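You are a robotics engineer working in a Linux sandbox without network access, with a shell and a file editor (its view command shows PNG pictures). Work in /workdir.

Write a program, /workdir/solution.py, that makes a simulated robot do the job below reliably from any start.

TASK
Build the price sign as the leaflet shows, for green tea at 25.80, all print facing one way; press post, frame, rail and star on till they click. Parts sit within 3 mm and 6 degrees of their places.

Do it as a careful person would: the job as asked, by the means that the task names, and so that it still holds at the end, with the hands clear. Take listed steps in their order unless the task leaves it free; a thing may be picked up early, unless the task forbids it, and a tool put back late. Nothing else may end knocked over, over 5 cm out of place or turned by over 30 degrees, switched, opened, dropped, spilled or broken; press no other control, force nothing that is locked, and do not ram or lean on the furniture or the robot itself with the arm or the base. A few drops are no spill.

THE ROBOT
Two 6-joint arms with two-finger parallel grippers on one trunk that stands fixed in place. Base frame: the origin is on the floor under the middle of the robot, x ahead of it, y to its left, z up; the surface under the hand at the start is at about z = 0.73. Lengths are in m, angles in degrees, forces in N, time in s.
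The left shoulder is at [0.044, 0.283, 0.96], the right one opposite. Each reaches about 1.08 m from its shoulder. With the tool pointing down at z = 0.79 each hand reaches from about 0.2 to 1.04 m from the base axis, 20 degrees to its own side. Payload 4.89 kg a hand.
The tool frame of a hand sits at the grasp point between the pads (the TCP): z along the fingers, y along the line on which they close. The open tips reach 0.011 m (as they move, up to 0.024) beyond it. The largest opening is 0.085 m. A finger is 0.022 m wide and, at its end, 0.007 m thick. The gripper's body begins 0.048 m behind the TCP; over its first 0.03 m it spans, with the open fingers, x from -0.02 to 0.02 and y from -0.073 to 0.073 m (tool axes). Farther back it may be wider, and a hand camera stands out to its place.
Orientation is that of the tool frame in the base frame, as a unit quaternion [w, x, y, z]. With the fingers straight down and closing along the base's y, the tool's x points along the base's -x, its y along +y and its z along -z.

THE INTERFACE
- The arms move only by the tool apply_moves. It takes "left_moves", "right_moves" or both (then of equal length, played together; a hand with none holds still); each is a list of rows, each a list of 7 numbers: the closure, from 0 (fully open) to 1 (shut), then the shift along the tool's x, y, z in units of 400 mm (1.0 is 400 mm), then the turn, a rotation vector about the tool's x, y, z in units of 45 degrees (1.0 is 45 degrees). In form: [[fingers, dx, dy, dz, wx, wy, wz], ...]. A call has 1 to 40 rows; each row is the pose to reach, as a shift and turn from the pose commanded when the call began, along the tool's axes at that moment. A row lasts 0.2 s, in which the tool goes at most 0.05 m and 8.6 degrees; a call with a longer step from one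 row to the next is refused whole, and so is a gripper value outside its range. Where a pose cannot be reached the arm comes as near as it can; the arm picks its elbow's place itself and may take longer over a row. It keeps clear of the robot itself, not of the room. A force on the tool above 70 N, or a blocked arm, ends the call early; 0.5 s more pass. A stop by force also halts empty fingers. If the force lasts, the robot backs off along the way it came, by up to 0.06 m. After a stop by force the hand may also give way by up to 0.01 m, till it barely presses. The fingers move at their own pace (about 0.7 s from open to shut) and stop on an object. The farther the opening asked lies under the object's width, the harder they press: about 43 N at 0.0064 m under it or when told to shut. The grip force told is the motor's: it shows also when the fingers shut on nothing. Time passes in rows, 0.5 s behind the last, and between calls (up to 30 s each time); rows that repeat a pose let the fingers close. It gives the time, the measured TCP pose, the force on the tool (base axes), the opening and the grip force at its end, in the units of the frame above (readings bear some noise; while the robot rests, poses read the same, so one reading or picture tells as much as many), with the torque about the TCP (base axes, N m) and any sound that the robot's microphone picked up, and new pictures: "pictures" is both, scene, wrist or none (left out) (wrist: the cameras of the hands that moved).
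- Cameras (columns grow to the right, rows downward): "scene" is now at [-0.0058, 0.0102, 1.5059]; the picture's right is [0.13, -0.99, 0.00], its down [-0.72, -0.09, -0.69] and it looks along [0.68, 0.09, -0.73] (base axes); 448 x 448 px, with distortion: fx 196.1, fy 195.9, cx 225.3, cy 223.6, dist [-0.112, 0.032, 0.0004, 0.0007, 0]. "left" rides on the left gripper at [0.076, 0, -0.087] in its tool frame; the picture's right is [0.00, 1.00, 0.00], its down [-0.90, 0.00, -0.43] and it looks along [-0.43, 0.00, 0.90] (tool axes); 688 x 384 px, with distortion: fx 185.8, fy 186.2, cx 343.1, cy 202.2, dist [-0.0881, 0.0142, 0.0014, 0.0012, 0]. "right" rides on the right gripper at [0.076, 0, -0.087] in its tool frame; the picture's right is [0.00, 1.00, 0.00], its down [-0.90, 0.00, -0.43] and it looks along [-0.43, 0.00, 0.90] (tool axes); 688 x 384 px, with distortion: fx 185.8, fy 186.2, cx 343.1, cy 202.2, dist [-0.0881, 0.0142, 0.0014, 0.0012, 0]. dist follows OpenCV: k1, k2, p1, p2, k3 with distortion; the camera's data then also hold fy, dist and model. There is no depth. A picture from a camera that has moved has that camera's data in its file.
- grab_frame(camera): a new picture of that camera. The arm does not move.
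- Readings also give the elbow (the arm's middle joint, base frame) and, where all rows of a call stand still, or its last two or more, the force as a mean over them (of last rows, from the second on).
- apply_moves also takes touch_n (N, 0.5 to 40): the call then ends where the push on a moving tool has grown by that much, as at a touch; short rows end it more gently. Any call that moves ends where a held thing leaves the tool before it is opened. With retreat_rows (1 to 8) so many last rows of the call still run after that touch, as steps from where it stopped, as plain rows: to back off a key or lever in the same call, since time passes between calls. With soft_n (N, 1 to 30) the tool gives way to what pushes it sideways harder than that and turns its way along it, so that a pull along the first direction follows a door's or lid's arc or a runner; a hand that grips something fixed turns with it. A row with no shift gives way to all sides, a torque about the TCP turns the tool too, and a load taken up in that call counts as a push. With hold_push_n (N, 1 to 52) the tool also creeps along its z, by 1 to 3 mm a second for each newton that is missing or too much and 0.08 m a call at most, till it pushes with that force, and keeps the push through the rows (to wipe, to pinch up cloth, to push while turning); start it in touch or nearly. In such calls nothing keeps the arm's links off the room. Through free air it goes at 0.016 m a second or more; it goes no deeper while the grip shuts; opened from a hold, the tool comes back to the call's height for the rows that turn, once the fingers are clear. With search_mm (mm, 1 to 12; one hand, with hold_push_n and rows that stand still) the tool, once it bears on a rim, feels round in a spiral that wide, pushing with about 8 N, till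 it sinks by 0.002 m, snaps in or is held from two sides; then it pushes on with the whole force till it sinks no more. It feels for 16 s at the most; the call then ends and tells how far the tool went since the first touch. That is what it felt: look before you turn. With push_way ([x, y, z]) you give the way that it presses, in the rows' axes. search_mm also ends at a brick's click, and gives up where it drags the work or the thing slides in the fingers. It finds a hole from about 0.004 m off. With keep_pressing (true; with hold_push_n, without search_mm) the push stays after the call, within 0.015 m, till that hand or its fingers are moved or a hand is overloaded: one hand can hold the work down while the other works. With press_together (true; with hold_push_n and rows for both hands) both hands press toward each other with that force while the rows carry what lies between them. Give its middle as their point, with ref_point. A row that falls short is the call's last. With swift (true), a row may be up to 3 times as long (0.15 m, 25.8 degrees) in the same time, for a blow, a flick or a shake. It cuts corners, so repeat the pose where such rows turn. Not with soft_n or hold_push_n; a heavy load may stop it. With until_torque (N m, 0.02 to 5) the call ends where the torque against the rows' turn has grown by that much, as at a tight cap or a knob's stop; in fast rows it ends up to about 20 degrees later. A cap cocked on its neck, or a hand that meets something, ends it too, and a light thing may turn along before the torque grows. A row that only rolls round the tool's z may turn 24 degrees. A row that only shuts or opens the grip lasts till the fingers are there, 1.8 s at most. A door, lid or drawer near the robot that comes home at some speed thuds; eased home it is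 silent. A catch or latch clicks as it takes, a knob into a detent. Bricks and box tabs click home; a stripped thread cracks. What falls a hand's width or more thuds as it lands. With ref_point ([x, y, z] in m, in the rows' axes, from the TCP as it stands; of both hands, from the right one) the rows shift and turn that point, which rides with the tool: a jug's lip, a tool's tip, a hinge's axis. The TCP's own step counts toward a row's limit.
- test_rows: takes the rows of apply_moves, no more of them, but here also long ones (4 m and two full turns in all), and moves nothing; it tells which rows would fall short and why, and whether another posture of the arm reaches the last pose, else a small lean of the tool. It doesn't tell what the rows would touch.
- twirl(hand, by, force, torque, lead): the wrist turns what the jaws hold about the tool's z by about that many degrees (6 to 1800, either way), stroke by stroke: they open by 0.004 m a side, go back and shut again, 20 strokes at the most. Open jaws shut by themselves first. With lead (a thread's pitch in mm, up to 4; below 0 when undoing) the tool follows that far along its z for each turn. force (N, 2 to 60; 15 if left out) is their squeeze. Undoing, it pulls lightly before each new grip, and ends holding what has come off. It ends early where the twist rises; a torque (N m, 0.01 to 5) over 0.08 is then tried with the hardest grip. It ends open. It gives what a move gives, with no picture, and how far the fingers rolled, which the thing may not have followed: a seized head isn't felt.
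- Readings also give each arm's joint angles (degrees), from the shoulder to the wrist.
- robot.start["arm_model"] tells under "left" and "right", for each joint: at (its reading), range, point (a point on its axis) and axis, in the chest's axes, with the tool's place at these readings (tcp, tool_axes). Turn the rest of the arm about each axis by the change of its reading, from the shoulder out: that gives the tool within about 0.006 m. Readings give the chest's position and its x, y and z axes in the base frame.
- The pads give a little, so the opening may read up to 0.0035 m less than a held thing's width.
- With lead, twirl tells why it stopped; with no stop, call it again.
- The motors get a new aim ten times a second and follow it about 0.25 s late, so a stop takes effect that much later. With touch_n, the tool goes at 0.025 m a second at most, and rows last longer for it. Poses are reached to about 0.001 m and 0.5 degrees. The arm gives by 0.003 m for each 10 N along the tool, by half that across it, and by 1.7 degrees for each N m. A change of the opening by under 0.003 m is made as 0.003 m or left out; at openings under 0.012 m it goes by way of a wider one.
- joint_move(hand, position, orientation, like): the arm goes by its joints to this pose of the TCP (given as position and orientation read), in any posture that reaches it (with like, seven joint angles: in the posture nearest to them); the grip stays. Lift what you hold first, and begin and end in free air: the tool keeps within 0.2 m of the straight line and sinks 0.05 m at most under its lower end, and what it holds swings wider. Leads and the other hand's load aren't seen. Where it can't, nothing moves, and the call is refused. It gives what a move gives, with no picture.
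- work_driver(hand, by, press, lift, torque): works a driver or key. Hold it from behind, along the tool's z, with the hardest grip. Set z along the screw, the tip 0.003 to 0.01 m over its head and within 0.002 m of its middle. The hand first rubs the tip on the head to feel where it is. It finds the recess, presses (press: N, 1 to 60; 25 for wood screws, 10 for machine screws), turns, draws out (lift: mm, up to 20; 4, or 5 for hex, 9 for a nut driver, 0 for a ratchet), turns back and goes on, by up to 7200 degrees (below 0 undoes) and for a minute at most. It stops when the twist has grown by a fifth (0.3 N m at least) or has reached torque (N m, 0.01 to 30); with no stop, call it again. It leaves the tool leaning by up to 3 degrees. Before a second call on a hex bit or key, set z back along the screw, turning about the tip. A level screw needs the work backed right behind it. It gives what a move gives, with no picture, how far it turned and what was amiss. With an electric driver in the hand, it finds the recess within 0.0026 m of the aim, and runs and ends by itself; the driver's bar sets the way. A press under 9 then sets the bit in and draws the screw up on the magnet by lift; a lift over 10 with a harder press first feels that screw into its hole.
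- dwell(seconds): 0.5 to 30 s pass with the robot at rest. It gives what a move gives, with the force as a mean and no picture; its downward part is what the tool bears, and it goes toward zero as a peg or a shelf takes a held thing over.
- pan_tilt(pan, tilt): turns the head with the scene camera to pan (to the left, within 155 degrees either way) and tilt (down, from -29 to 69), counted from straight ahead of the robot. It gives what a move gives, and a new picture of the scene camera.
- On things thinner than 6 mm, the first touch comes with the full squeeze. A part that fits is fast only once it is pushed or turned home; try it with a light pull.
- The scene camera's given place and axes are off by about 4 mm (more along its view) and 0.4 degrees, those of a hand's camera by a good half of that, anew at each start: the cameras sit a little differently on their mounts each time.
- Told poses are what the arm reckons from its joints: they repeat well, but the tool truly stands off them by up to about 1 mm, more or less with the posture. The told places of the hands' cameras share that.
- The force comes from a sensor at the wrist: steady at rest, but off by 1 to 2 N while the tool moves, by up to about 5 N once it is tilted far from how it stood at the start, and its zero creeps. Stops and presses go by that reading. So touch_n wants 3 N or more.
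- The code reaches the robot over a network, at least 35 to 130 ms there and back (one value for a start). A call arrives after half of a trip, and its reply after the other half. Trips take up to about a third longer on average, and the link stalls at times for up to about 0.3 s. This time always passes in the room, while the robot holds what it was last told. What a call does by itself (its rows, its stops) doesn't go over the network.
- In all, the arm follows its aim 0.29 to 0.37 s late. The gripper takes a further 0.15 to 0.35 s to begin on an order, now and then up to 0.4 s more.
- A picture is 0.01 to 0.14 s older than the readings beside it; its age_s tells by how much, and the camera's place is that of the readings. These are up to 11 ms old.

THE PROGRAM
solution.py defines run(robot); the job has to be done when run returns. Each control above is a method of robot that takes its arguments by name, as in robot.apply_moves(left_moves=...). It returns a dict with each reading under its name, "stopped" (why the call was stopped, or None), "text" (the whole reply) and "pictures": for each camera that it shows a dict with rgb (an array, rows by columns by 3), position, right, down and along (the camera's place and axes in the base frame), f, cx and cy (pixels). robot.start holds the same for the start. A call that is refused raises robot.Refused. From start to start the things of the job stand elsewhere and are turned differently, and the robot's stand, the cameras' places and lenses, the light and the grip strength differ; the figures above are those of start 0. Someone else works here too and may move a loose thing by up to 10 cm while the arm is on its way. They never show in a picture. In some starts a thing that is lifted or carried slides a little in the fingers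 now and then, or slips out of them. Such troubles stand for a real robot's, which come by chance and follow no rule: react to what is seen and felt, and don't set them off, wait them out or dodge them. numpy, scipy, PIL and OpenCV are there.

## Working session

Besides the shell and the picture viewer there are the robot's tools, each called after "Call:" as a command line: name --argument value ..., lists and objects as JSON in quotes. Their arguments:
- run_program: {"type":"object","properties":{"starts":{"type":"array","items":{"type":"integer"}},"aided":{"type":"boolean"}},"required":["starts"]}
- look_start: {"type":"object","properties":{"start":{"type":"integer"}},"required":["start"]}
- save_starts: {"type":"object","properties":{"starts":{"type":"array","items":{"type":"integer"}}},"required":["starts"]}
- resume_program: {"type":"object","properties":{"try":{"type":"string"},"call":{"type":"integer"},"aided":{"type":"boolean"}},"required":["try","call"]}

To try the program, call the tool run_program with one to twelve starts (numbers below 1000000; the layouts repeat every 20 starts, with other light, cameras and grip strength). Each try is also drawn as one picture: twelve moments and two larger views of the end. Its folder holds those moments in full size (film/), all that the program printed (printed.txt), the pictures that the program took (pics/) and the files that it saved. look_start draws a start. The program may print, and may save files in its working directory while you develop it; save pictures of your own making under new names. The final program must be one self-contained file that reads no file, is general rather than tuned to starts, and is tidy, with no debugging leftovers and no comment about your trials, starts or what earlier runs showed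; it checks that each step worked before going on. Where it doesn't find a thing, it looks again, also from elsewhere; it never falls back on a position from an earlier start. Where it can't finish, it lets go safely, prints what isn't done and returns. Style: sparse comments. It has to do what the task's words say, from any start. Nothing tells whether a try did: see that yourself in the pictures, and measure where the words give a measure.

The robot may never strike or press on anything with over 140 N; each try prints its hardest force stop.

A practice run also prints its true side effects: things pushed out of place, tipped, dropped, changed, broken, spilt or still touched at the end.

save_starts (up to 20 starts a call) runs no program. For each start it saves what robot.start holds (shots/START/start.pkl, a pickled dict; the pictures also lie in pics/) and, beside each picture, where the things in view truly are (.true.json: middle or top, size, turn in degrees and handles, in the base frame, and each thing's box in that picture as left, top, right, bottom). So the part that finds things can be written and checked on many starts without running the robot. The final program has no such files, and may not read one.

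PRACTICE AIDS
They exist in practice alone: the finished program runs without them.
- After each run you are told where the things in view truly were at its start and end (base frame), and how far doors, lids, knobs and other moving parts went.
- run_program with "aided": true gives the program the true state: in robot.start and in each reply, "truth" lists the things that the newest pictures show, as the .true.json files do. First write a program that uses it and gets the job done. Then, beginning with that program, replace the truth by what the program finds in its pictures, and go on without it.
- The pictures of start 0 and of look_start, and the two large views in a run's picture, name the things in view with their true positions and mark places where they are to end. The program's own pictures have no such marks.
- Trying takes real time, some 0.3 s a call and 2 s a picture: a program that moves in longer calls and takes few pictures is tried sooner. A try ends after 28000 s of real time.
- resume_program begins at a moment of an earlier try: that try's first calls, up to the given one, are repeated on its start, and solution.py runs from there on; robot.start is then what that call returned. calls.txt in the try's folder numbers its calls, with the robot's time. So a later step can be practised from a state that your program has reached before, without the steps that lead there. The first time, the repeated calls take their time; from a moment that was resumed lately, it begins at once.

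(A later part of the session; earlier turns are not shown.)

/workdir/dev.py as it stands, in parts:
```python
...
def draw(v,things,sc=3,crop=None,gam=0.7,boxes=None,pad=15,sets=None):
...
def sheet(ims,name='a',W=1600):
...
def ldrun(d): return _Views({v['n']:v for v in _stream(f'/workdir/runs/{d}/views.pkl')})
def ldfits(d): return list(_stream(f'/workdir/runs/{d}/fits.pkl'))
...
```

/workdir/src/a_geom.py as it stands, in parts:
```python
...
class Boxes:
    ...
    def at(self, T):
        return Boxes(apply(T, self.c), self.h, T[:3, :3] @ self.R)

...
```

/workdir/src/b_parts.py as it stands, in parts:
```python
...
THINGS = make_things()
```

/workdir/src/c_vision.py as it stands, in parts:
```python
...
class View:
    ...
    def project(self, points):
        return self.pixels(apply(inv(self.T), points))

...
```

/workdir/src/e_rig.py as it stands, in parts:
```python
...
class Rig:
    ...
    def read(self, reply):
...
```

```bash
cd /workdir && cat > t2.py <<'E'
exec(open('dev.py').read())
def raw(v,c=None,s=70,sc=3):
    im=(255*(v.raw/255.)**0.7).astype(np.uint8)
    if c is None: return im
    u=v.project(np.array([c]))[0]; x0,y0=int(max(u[0]-s,0)),int(max(u[1]-s,0))
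    return cv2.resize(im[y0:y0+2*s,x0:x0+2*s],None,fx=sc,fy=sc,interpolation=cv2.INTER_CUBIC)
ims=[]
V=ldrun('013_start10'); ns=[n for n in V if V[n].call>247][:4]; print(ns)
ims+=[raw(V[n],(0.418,-0.001,0.755),65) for n in ns]
V=ldrun('013_start7'); ns=[n for n in V if V[n].call>366][:4]; print(ns)
ims+=[raw(V[n],(0.751,-0.312,0.735),65) for n in ns]
V=ldrun('013_start18'); ns=[n for n in V if V[n].call>55][:4]; print(ns)
ims+=[raw(V[n],(0.76,-0.234,0.75),65) for n in ns]
sheet(ims)
E
python3 t2.py; sed -n '/^\[366\]/,$p' runs/013_start7/log.txt | cut -c1-170 | head -14;  sed -n '/===== post/,$p' runs/013_start18/log.txt | cut -c1-170 | head -12; grep -n "search" runs/013_start18/log.txt | head -12 | cut -c1-170
```

```text
[68, 69, 70, 71]
[103, 104, 105, 106]
[19, 20, 21, 22]
[366] TROUBLE in travel the star has left the right hand
[366] TROUBLE in insert the star has left the right hand
[366] TROUBLE in mount_part the star has left the right hand
[373] search star [0.63 0.55 0.5  0.48] [ 761.6 -313.   772.6] yaw -87.1 lean 0.5 truth [0.751, -0.312, 0.735] 49.0
[373]   fit star rack@103:0.88 star rack@104:0.84 star rack@105:0.93 [-1.4  2.   1.8  0.2  0.1 -0. ]
[373]   fit star rack@103:0.85 star rack@104:0.85 star rack@105:0.92 [-0.4 -0.1 -0.1 -0.   0.   0. ]
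[373] refit star rack 0.88 [ 810.6 -159.   741.9] yaw -82.5 lean 0.0 truth [0.811, -0.159, 0.742] -83.0
[373] ===== star_1 robot t 611.3 real 636
[375]   fit star@106:0.04 [-0.5 -0.8 -0.2 -0.1  0.   0.2]
[375]   fit star@106:0.03 [-0.2 -0.4 -0.  -0.   0.   0.1]
[375] refit star 0.00 [ 761.6 -313.   772.6] yaw -87.1 lean 0.5 truth [0.751, -0.312, 0.735] 49.0
[375] TROUBLE in close_up the star is not where it was
[375] TROUBLE in fetch the star is not where it was
[375] TROUBLE in mount_part the star is not where it was
[71] ===== post robot t 144.9 real 164
[73]   fit post@25:0.38 [ 2.3  2.8 -0.6 -0.3  0.4  2.8]
[73]   fit post@25:0.41 [ 1.4 -2.1  0.  -0.  -0.   0.6]
[73] refit post 0.41 [ 705.7 -261.9  748. ] yaw -33.9 lean 90.0 truth [0.76, -0.234, 0.75] -171.0
[76]   fit post@25:0.42 post@26:0.01 [-0.4  0.8  1.7 -0.  -0.4  1.2]
[76]   fit post@25:0.39 post@26:0.00 [ 0.5 -0.8  0.1  0.  -0.   0.3]
[76] refit post 0.00 [ 705.7 -261.9  748. ] yaw -33.9 lean 90.0 truth [0.76, -0.234, 0.75] -171.0
[76] TROUBLE in take the post is not where it was
[76] TROUBLE in fetch the post is not where it was
[76] TROUBLE in mount_part the post is not where it was
[84] search post [1.   0.84 0.9  0.91] [ 705.9 -263.   749.7] yaw 38.7 lean 89.4 truth [0.76, -0.234, 0.75] -171.0
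[84] ===== post_1 robot t 172.9 real 188
1:[17] search leaflet [0.44 0.4  0.42 0.39] None
2:[17] search frame [1.42 0.61 1.02 0.97] [794.7 259.9 814.9] yaw -92.6 lean 0.6 truth [0.793, 0.263, 0.813] -93.0
3:[17] search full rack [1.19 0.58 0.61 0.38] [ 642.  -276.7  774.1] yaw -88.5 lean 1.0 truth [0.642, -0.274, 0.752] -89.0
4:[17] search card rack [0.82 0.5  0.41 0.27] [675.3 304.4 763.6] yaw -83.8 lean 1.2 truth [0.675, 0.308, 0.742] -84.0
5:[17] search rail [1.35 0.8  0.65 0.52] [577.9 217.7 744.3] yaw -93.5 lean 0.1 truth [0.578, 0.22, 0.743] -94.0
6:[17] search foot [1.35 1.33 1.13 0.96] [712.7   6.5 746. ] yaw 58.0 lean 0.8 truth [0.711, 0.01, 0.746] 58.0
7:[17] search card [0.64 0.41 0.31 0.31] [701.2 306.9 765.8] yaw -84.2 lean 0.9 truth [0.7, 0.31, 0.766] -84.0
8:[17] search star [1.16 1.04 0.94 0.65] [ 792.7 -258.3  772.9] yaw -95.7 lean 0.1 truth [0.792, -0.254, 0.772] -95.0
9:[17] search star rack [1.27 1.07 1.11 0.53] [ 796.  -222.6  742.8] yaw -95.0 lean 1.0 truth [0.794, -0.22, 0.742] -95.0
10:[17] search post [0.74 0.82 0.8  0.74] [ 701.8 -262.2  752. ] yaw -64.6 lean 89.9 truth [0.76, -0.234, 0.75] -171.0
11:[17] search frame rest [0.72 0.59 0.46 0.3 ] [794.  260.3 747.5] yaw -91.8 lean 1.2 truth [0.793, 0.263, 0.747] -93.0
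12:[31] search leaflet [0.54 0.49 0.98 0.47] [951.5  35.  859.2] yaw -89.3 lean 30.1
```

View /workdir/v/a.png

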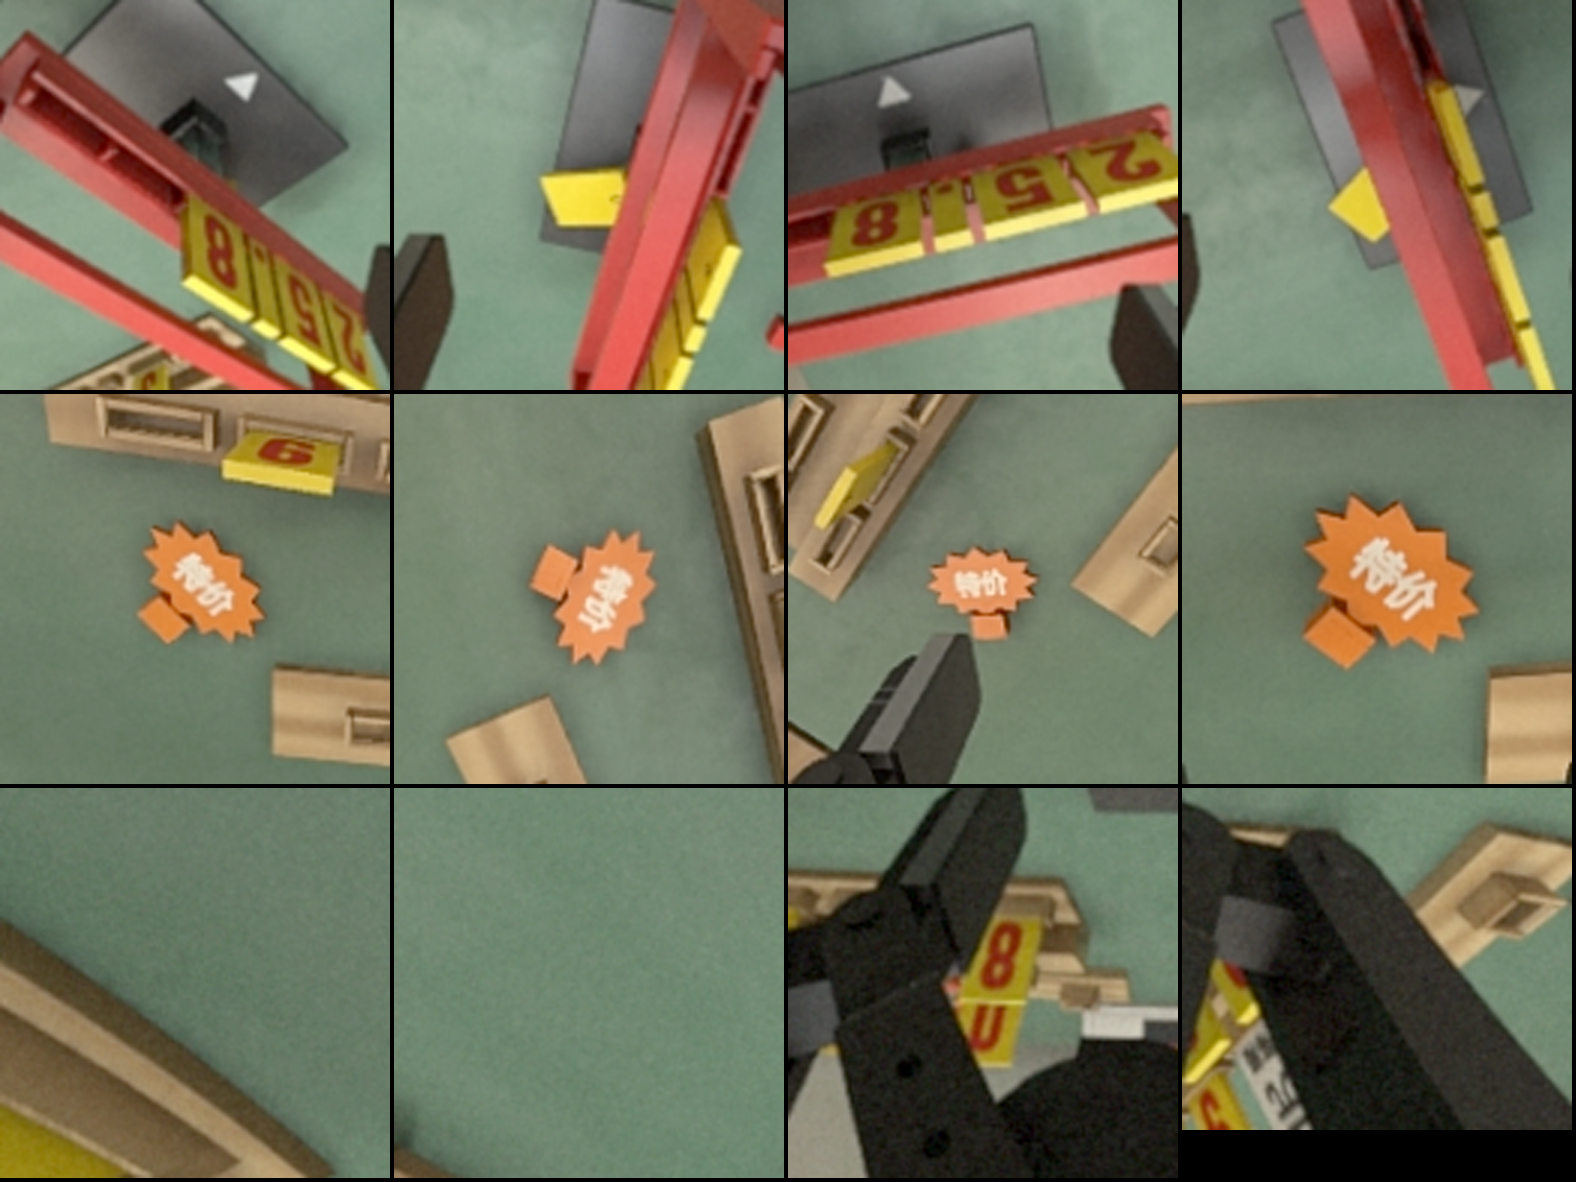

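```bash
cd /workdir
for s in 2 6 12 15; do grep -E "card@" runs/013_start$s/log.txt | cut -c1-120 | sed -n '1,9p'; echo; done | head -42; for s in 2 3 4 17; do grep -E "yuan@.*frame" runs/013_start$s/log.txt | cut -c1-150 | sed -n '1p;9p'; done;  grep -E "^\[(17|19|20|21|22)\].*foot" runs/013_start6/log.txt | cut -c1-150
```

```text
[294]   fit card@83:0.72 [ 0.8  1.7  0.9  0.1 -1.1 -0.1]
[294]   fit card@83:0.68 [ 0.4  0.6  0.1  0.   0.  -0.3]
[297]   fit card@83:0.68 card@84:0.18 [ 0.  -0.2  0.1  0.2  0.6  0.1]
[297]   fit card@83:0.68 card@84:0.17 [ 0.3  0.   0.   0.   0.  -0. ]
[307]   fit card@88:0.67 [-0.4  0.2  0.5  0.2 -0.3  0.2]
[307]   fit card@88:0.66 [ 0.5  0.   0.1 -0.   0.  -0. ]
[310]   fit card@88:0.64 card@89:0.19 [-0.  -0.1  0.4  0.   0.2  0. ]
[310]   fit card@88:0.66 card@89:0.19 [ 0.1  0.1  0.1  0.   0.  -0. ]
[319]   fit card@90:0.62 frame@90:0.34 card@91:0.78 frame@91:0.73 [-0.4 -1.2 -0.4 -0.1  0.1 -0.7] [ 0.9  0.3 -0.6 -0.2 -

[293]   fit card@85:0.77 [ 1.3  3.2  4.3  0.8 -0.4  0.1]
[293]   fit card@85:0.72 [ 0.3  0.3  0.1  0.   0.  -0.1]
[296]   fit card@85:0.74 card@86:0.20 [-0.5  0.1  0.9 -0.  -0.4 -0.1]
[296]   fit card@85:0.71 card@86:0.17 [-0.   0.1  0.3 -0.  -0.  -0. ]
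[306]   fit card@90:0.70 [-0.8 -0.1  0.7 -0.  -0.4  0.1]
[306]   fit card@90:0.76 [ 0.6  0.2  0.2 -0.   0.  -0.1]
[309]   fit card@90:0.67 card@91:0.24 [-0.4  0.1  0.7 -0.1 -0.  -0.1]
[309]   fit card@90:0.77 card@91:0.20 [ 0.1  0.   0.2 -0.   0.  -0. ]
[318]   fit card@92:0.59 frame@92:0.32 card@93:0.74 frame@93:0.82 [ 0.5 -0.6 -0.6  0.   0.1 -0.7] [ 0.5 -0.2 -0.5 -0.1 -

[268]   fit card@75:0.64 [ 1.1  1.   1.1  0.7 -0.7 -0.3]
[268]   fit card@75:0.59 [ 0.3 -1.   0.1 -0.   0.   0.6]
[271]   fit card@75:0.60 card@76:0.19 [-0.3  0.4  0.6 -0.3 -0.2 -0.3]
[271]   fit card@75:0.58 card@76:0.18 [-0.   0.   0.2 -0.1 -0.   0. ]
[281]   fit card@80:0.61 [-0.3  0.7 -0.3  0.5 -0.4  0.2]
[281]   fit card@80:0.73 [ 0.4 -0.4  0.1 -0.   0.   0.3]
[284]   fit card@80:0.60 card@81:0.22 [-0.4  0.2  0.8 -0.2 -0.3 -0.2]
[284]   fit card@80:0.71 card@81:0.20 [ 0.   0.   0.2 -0.  -0.  -0. ]
[293]   fit card@82:0.30 frame@82:0.75 card@83:0.58 frame@83:0.79 [-0.3  0.1 -0.2 -0.2 -0.  -0.4] [ 1.6  0.6 -0.3 -0.1 -

[279]   fit card@77:0.68 [ 3.5  0.4  3.4  0.5 -0.6  0.3]
[279]   fit card@77:0.70 [-0.2  0.  -0.   0.  -0.  -0. ]
[282]   fit card@77:0.70 card@78:0.14 [-0.2  0.4  0.5 -0.1 -0.8 -0.2]
[282]   fit card@77:0.67 card@78:0.14 [-0.3  0.1  0.1 -0.  -0.  -0. ]
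[292]   fit card@82:0.68 [-0.1 -0.   1.6  0.4 -0.   0.1]
[292]   fit card@82:0.71 [-0.2 -0.1 -0.1  0.  -0.   0. ]
[295]   fit card@82:0.68 card@83:0.13 [-0.1  0.4  0.1 -0.1 -0.6 -0.3]
[295]   fit card@82:0.67 card@83:0.13 [-0.3  0.   0.  -0.  -0.  -0. ]
[304]   fit card@87:0.69 [-0.1 -0.1  1.9  0.4 -0.1  0. ]

[274]   fit yuan@74:0.42 frame@74:0.62 yuan@75:0.20 frame@75:0.76 [ 0.2 -0.5 -0.6 -0.2 -0.1 -0.1] [ 0.9 -0.1  0.   0.   0.2 -0. ] [ 0.1  0.5  0.8 -0. 
[278]   fit yuan@76:0.41 frame@76:0.65 yuan@77:0.26 frame@77:0.76 [ 0.4 -0.6 -0.8 -0.3 -0.2 -0.2] [ 1.2  0.1 -0.8  0.   0.6  0.1] [ 0.   0.4  0.4 -0. 
[250]   fit yuan@70:0.55 frame@70:0.79 yuan@71:0.13 frame@71:0.80 [ 0.2 -0.3 -0.4 -0.2  0.  -0.1] [ 0.8  0.4 -1.5  0.  -0.1  0.1] [-0.3  0.2  0.  -0. 
[253]   fit yuan@72:0.55 frame@72:0.78 yuan@73:0.15 frame@73:0.85 [ 0.3  0.  -0.3 -0.2  0.   0. ] [ 1.   0.5 -1.5  0.1 -0.   0.2] [-0.3  0.3  0.1 -0. 
[283]   fit yuan@74:0.65 frame@74:0.80 yuan@75:0.24 frame@75:0.76 [ 0.1 -0.8 -0.1 -0.1 -0.1 -0.1] [ 0.3 -0.3 -0.7 -0.  -0.  -0.1] [-0.4  0.2  1.5 -0. 
[287]   fit yuan@76:0.64 frame@76:0.74 yuan@77:0.40 frame@77:0.76 [ 0.2 -0.9 -0.2 -0.3 -0.2 -0.1] [-0.3  0.  -0.1 -0.1  0.3  0. ] [-0.2  0.4  2.2 -0. 
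[256]   fit yuan@70:0.72 frame@70:0.72 yuan@71:0.26 frame@71:0.78 [ 0.3 -0.4 -0.3 -0.1 -0.2  0. ] [ 0.9  0.1 -0.  -0.   0.2  0.1] [ 0.2  0.6  1.1 -0.1
[259]   fit yuan@72:0.76 frame@72:0.72 yuan@73:0.23 frame@73:0.73 [ 0.4 -0.6 -0.7  0.  -0.2 -0. ] [ 1.2  0.1 -0.9 -0.   0.   0.1] [ 0.   0.5  0.7 -0.1
[17] search foot [1.45 1.43 0.89 0.53] [660.  139.  744.1] yaw 105.3 lean 0.9 truth [0.661, 0.144, 0.746] 106.0
[19]   fit foot@7:0.97 [-0.1  2.1  2.4  0.7  0.1  0.4]
[19]   fit foot@7:0.95 [ 0.   0.1 -0.  -0.   0.1 -0.1]
[19] refit foot 0.95 [660.  141.  746.5] yaw 105.6 lean 0.1 truth [0.661, 0.144, 0.746] 106.0
[22]   fit foot@7:0.97 foot@8:0.04 [-0.  -0.1  0.1  0.1  0.4  0. ]
[22]   fit foot@7:0.94 foot@8:0.03 [-0.1  0.1  0.1  0.   0.1 -0.1]
[22] refit foot 0.00 [660.  141.  746.5] yaw 105.6 lean 0.1 truth [0.661, 0.144, 0.746] 106.0
[22] TROUBLE in take the foot is not where it was
[22] TROUBLE in fetch the foot is not where it was
[22] TROUBLE in set_foot the foot is not where it was
```

```bash
cd /workdir && cat > t2.py <<'E'
exec(open('dev.py').read())
ims=[]
def one(run,n,sc,only=None,pad=12,k=0):
    V=ldrun(run); F=[f for f in ldfits(run) if any(i[0]==n for i in f)]; v=V[n]
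    ims.append(draw(v,[(THINGS[nm].shape,v.T@C) for m,nm,_,C in F[k] if m==n and (only is None or nm==only)],sc,'auto',pad=pad))
one('013_start15',78,1.2); 
V=ldrun('013_start12'); n=[n for n in V if V[n].call==304][0]; one('013_start12',n,2.5)
one('013_start3',71,4,'yuan',22); one('013_start2',75,4,'yuan',22)
one('013_start6',7,1.5,pad=60); one('013_start6',8,0.8,pad=200)
sheet(ims)
E
python3 t2.py; grep -E "card@" runs/013_start12/log.txt | cut -c1-120 | sed -n '10,14p'; grep -E "^\[2[3-9]\]|^\[3[0-9]\]" runs/013_start6/log.txt | head -3 | cut -c1-150
```

```text
[297]   fit card@84:0.39 frame@84:0.81 card@85:0.51 frame@85:0.80 [-0.2  0.2  0.  -0.3  0.1 -0.5] [ 1.1  0.6 -0.7  0.1 -
[297]   fit card@84:0.23 frame@84:0.81 card@85:0.50 frame@85:0.79 [-0.2  0.2  0.  -0.2  0.1 -0.5] [ 1.1  0.4 -0.7  0.  -
[297]   fit card@84:0.41 frame@84:0.80 card@85:0.52 frame@85:0.80 [-0.2  0.2 -0.  -0.2  0.1 -0.5] [ 1.1  0.6 -0.6  0.1 -
[297]   fit card@84:0.34 frame@84:0.81 card@85:0.51 frame@85:0.80 [-0.2  0.2 -0.  -0.2  0.1 -0.5] [ 1.2  0.5 -0.7  0.  -
[297]   fit card@84:0.28 frame@84:0.81 card@85:0.52 frame@85:0.79 [-0.2  0.2  0.  -0.2  0.1 -0.5] [ 1.1  0.5 -0.6  0.  -
[29] search foot [1.38 1.37 0.6  0.53] [660.1 142.4 743.1] yaw 105.2 lean 0.9 truth [0.661, 0.144, 0.746] 106.0
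[31]   fit foot@12:0.97 [-0.5 -1.4  3.1  0.6  0.9  0.4]
[31]   fit foot@12:0.96 [-0.  -0.  -0.1 -0.   0.1 -0. ]
```

View /workdir/v/a.png

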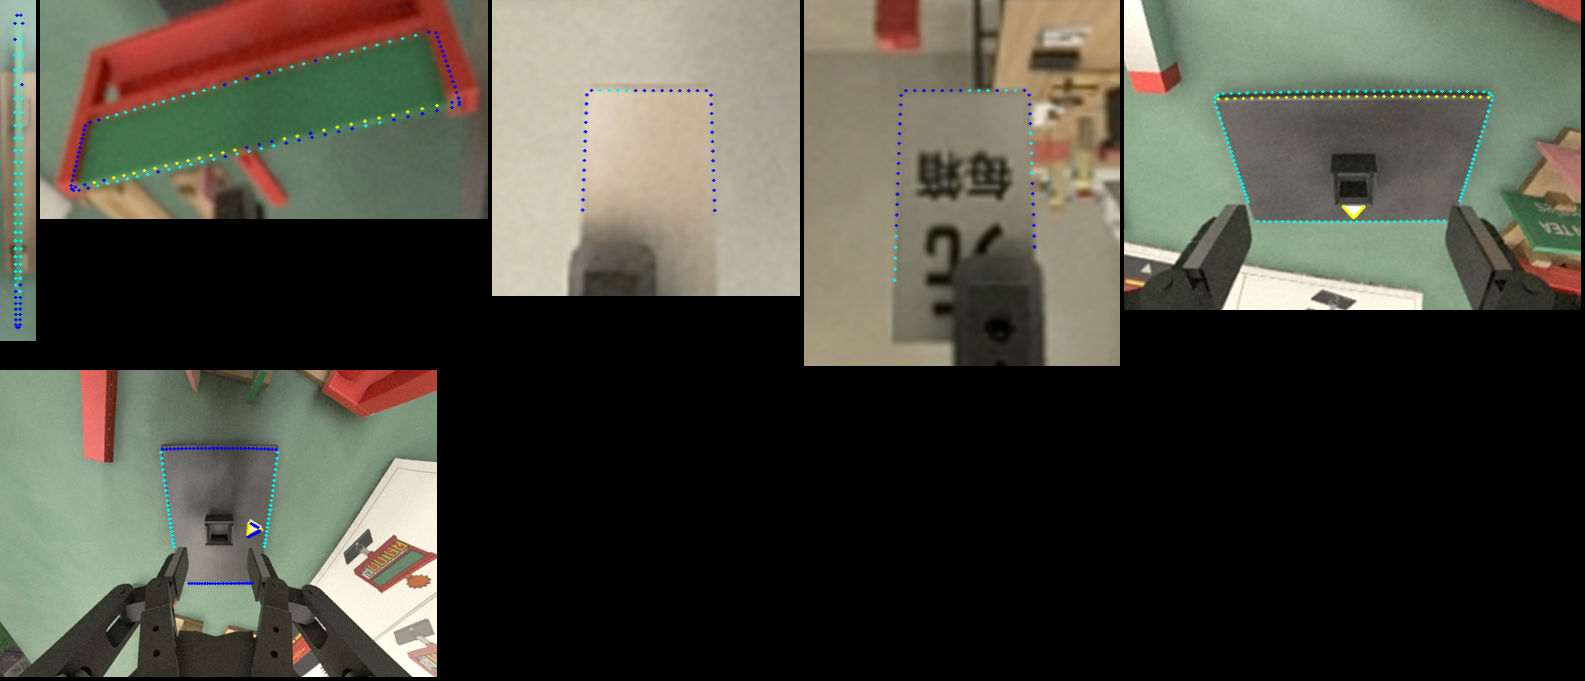

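```bash
cd /workdir && grep -E "search leaflet" runs/013_start*/log.txt | cut -c6-170; cat > t2.py <<'E'
exec(open('dev.py').read())
V=ldrun('013_start5'); ims=[]
ns=[n for n in V if 82<V[n].call<112]; print([(n,V[n].call,V[n].hand) for n in ns])
for n in ns[1:3]:
    v=V[n]; ims.append(draw(v,[],1.15,boxes=THINGS['leaflet'].solid.at(v.poses['leaflet']) if 'leaflet' in v.poses else None))
sheet(ims)
E
python3 t2.py
```

```text
013_start0/log.txt:[17] search leaflet [0.98 0.46 0.4  0.37] [958.9 132.2 859.5] yaw -91.3 lean 29.7
013_start10/log.txt:[17] search leaflet [0.48 0.41 0.41 0.4 ] [897.1 -15.3 857.4] yaw -89.4 lean 30.8
013_start12/log.txt:[17] search leaflet [1.11 0.49 0.45 0.4 ] [856.9  -2.8 858.7] yaw -91.0 lean 29.6
013_start15/log.txt:[17] search leaflet [0.44 1.04 0.55 0.48] [1006.   116.2  857.2] yaw -91.2 lean 29.4
013_start17/log.txt:[17] search leaflet [0.42 0.42 0.45 0.47] [1082.8  -51.3  858.1] yaw -91.9 lean 30.5
013_start18/log.txt:[17] search leaflet [0.44 0.4  0.42 0.39] None
013_start18/log.txt:[31] search leaflet [0.54 0.49 0.98 0.47] [951.5  35.  859.2] yaw -89.3 lean 30.1
013_start2/log.txt:[17] search leaflet [0.51 0.98 0.42 0.44] [960.4 -14.7 861.8] yaw -89.7 lean 29.5
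013_start3/log.txt:[17] search leaflet [0.43 0.42 0.8  0.38] [968.   68.6 858.7] yaw -90.3 lean 30.6
013_start4/log.txt:[17] search leaflet [0.9  0.46 0.47 0.45] [953.2  33.8 859.9] yaw -90.6 lean 30.0
013_start5/log.txt:[17] search leaflet [0.45 0.48 0.54 0.41] [1067.7   -7.7  856.7] yaw -101.0 lean 31.9
013_start6/log.txt:[17] search leaflet [0.51 0.49 0.52 0.45] [904.5 -29.9 859.3] yaw -100.3 lean 29.8
013_start7/log.txt:[17] search leaflet [1.12 0.49 0.41 0.95] [963.6  68.1 855.2] yaw -91.7 lean 29.9
[(25, 84, 'left'), (26, 86, 'left'), (27, 89, 'left'), (28, 98, 'left'), (29, 99, 'right'), (30, 102, 'left'), (31, 103, 'right')]
```

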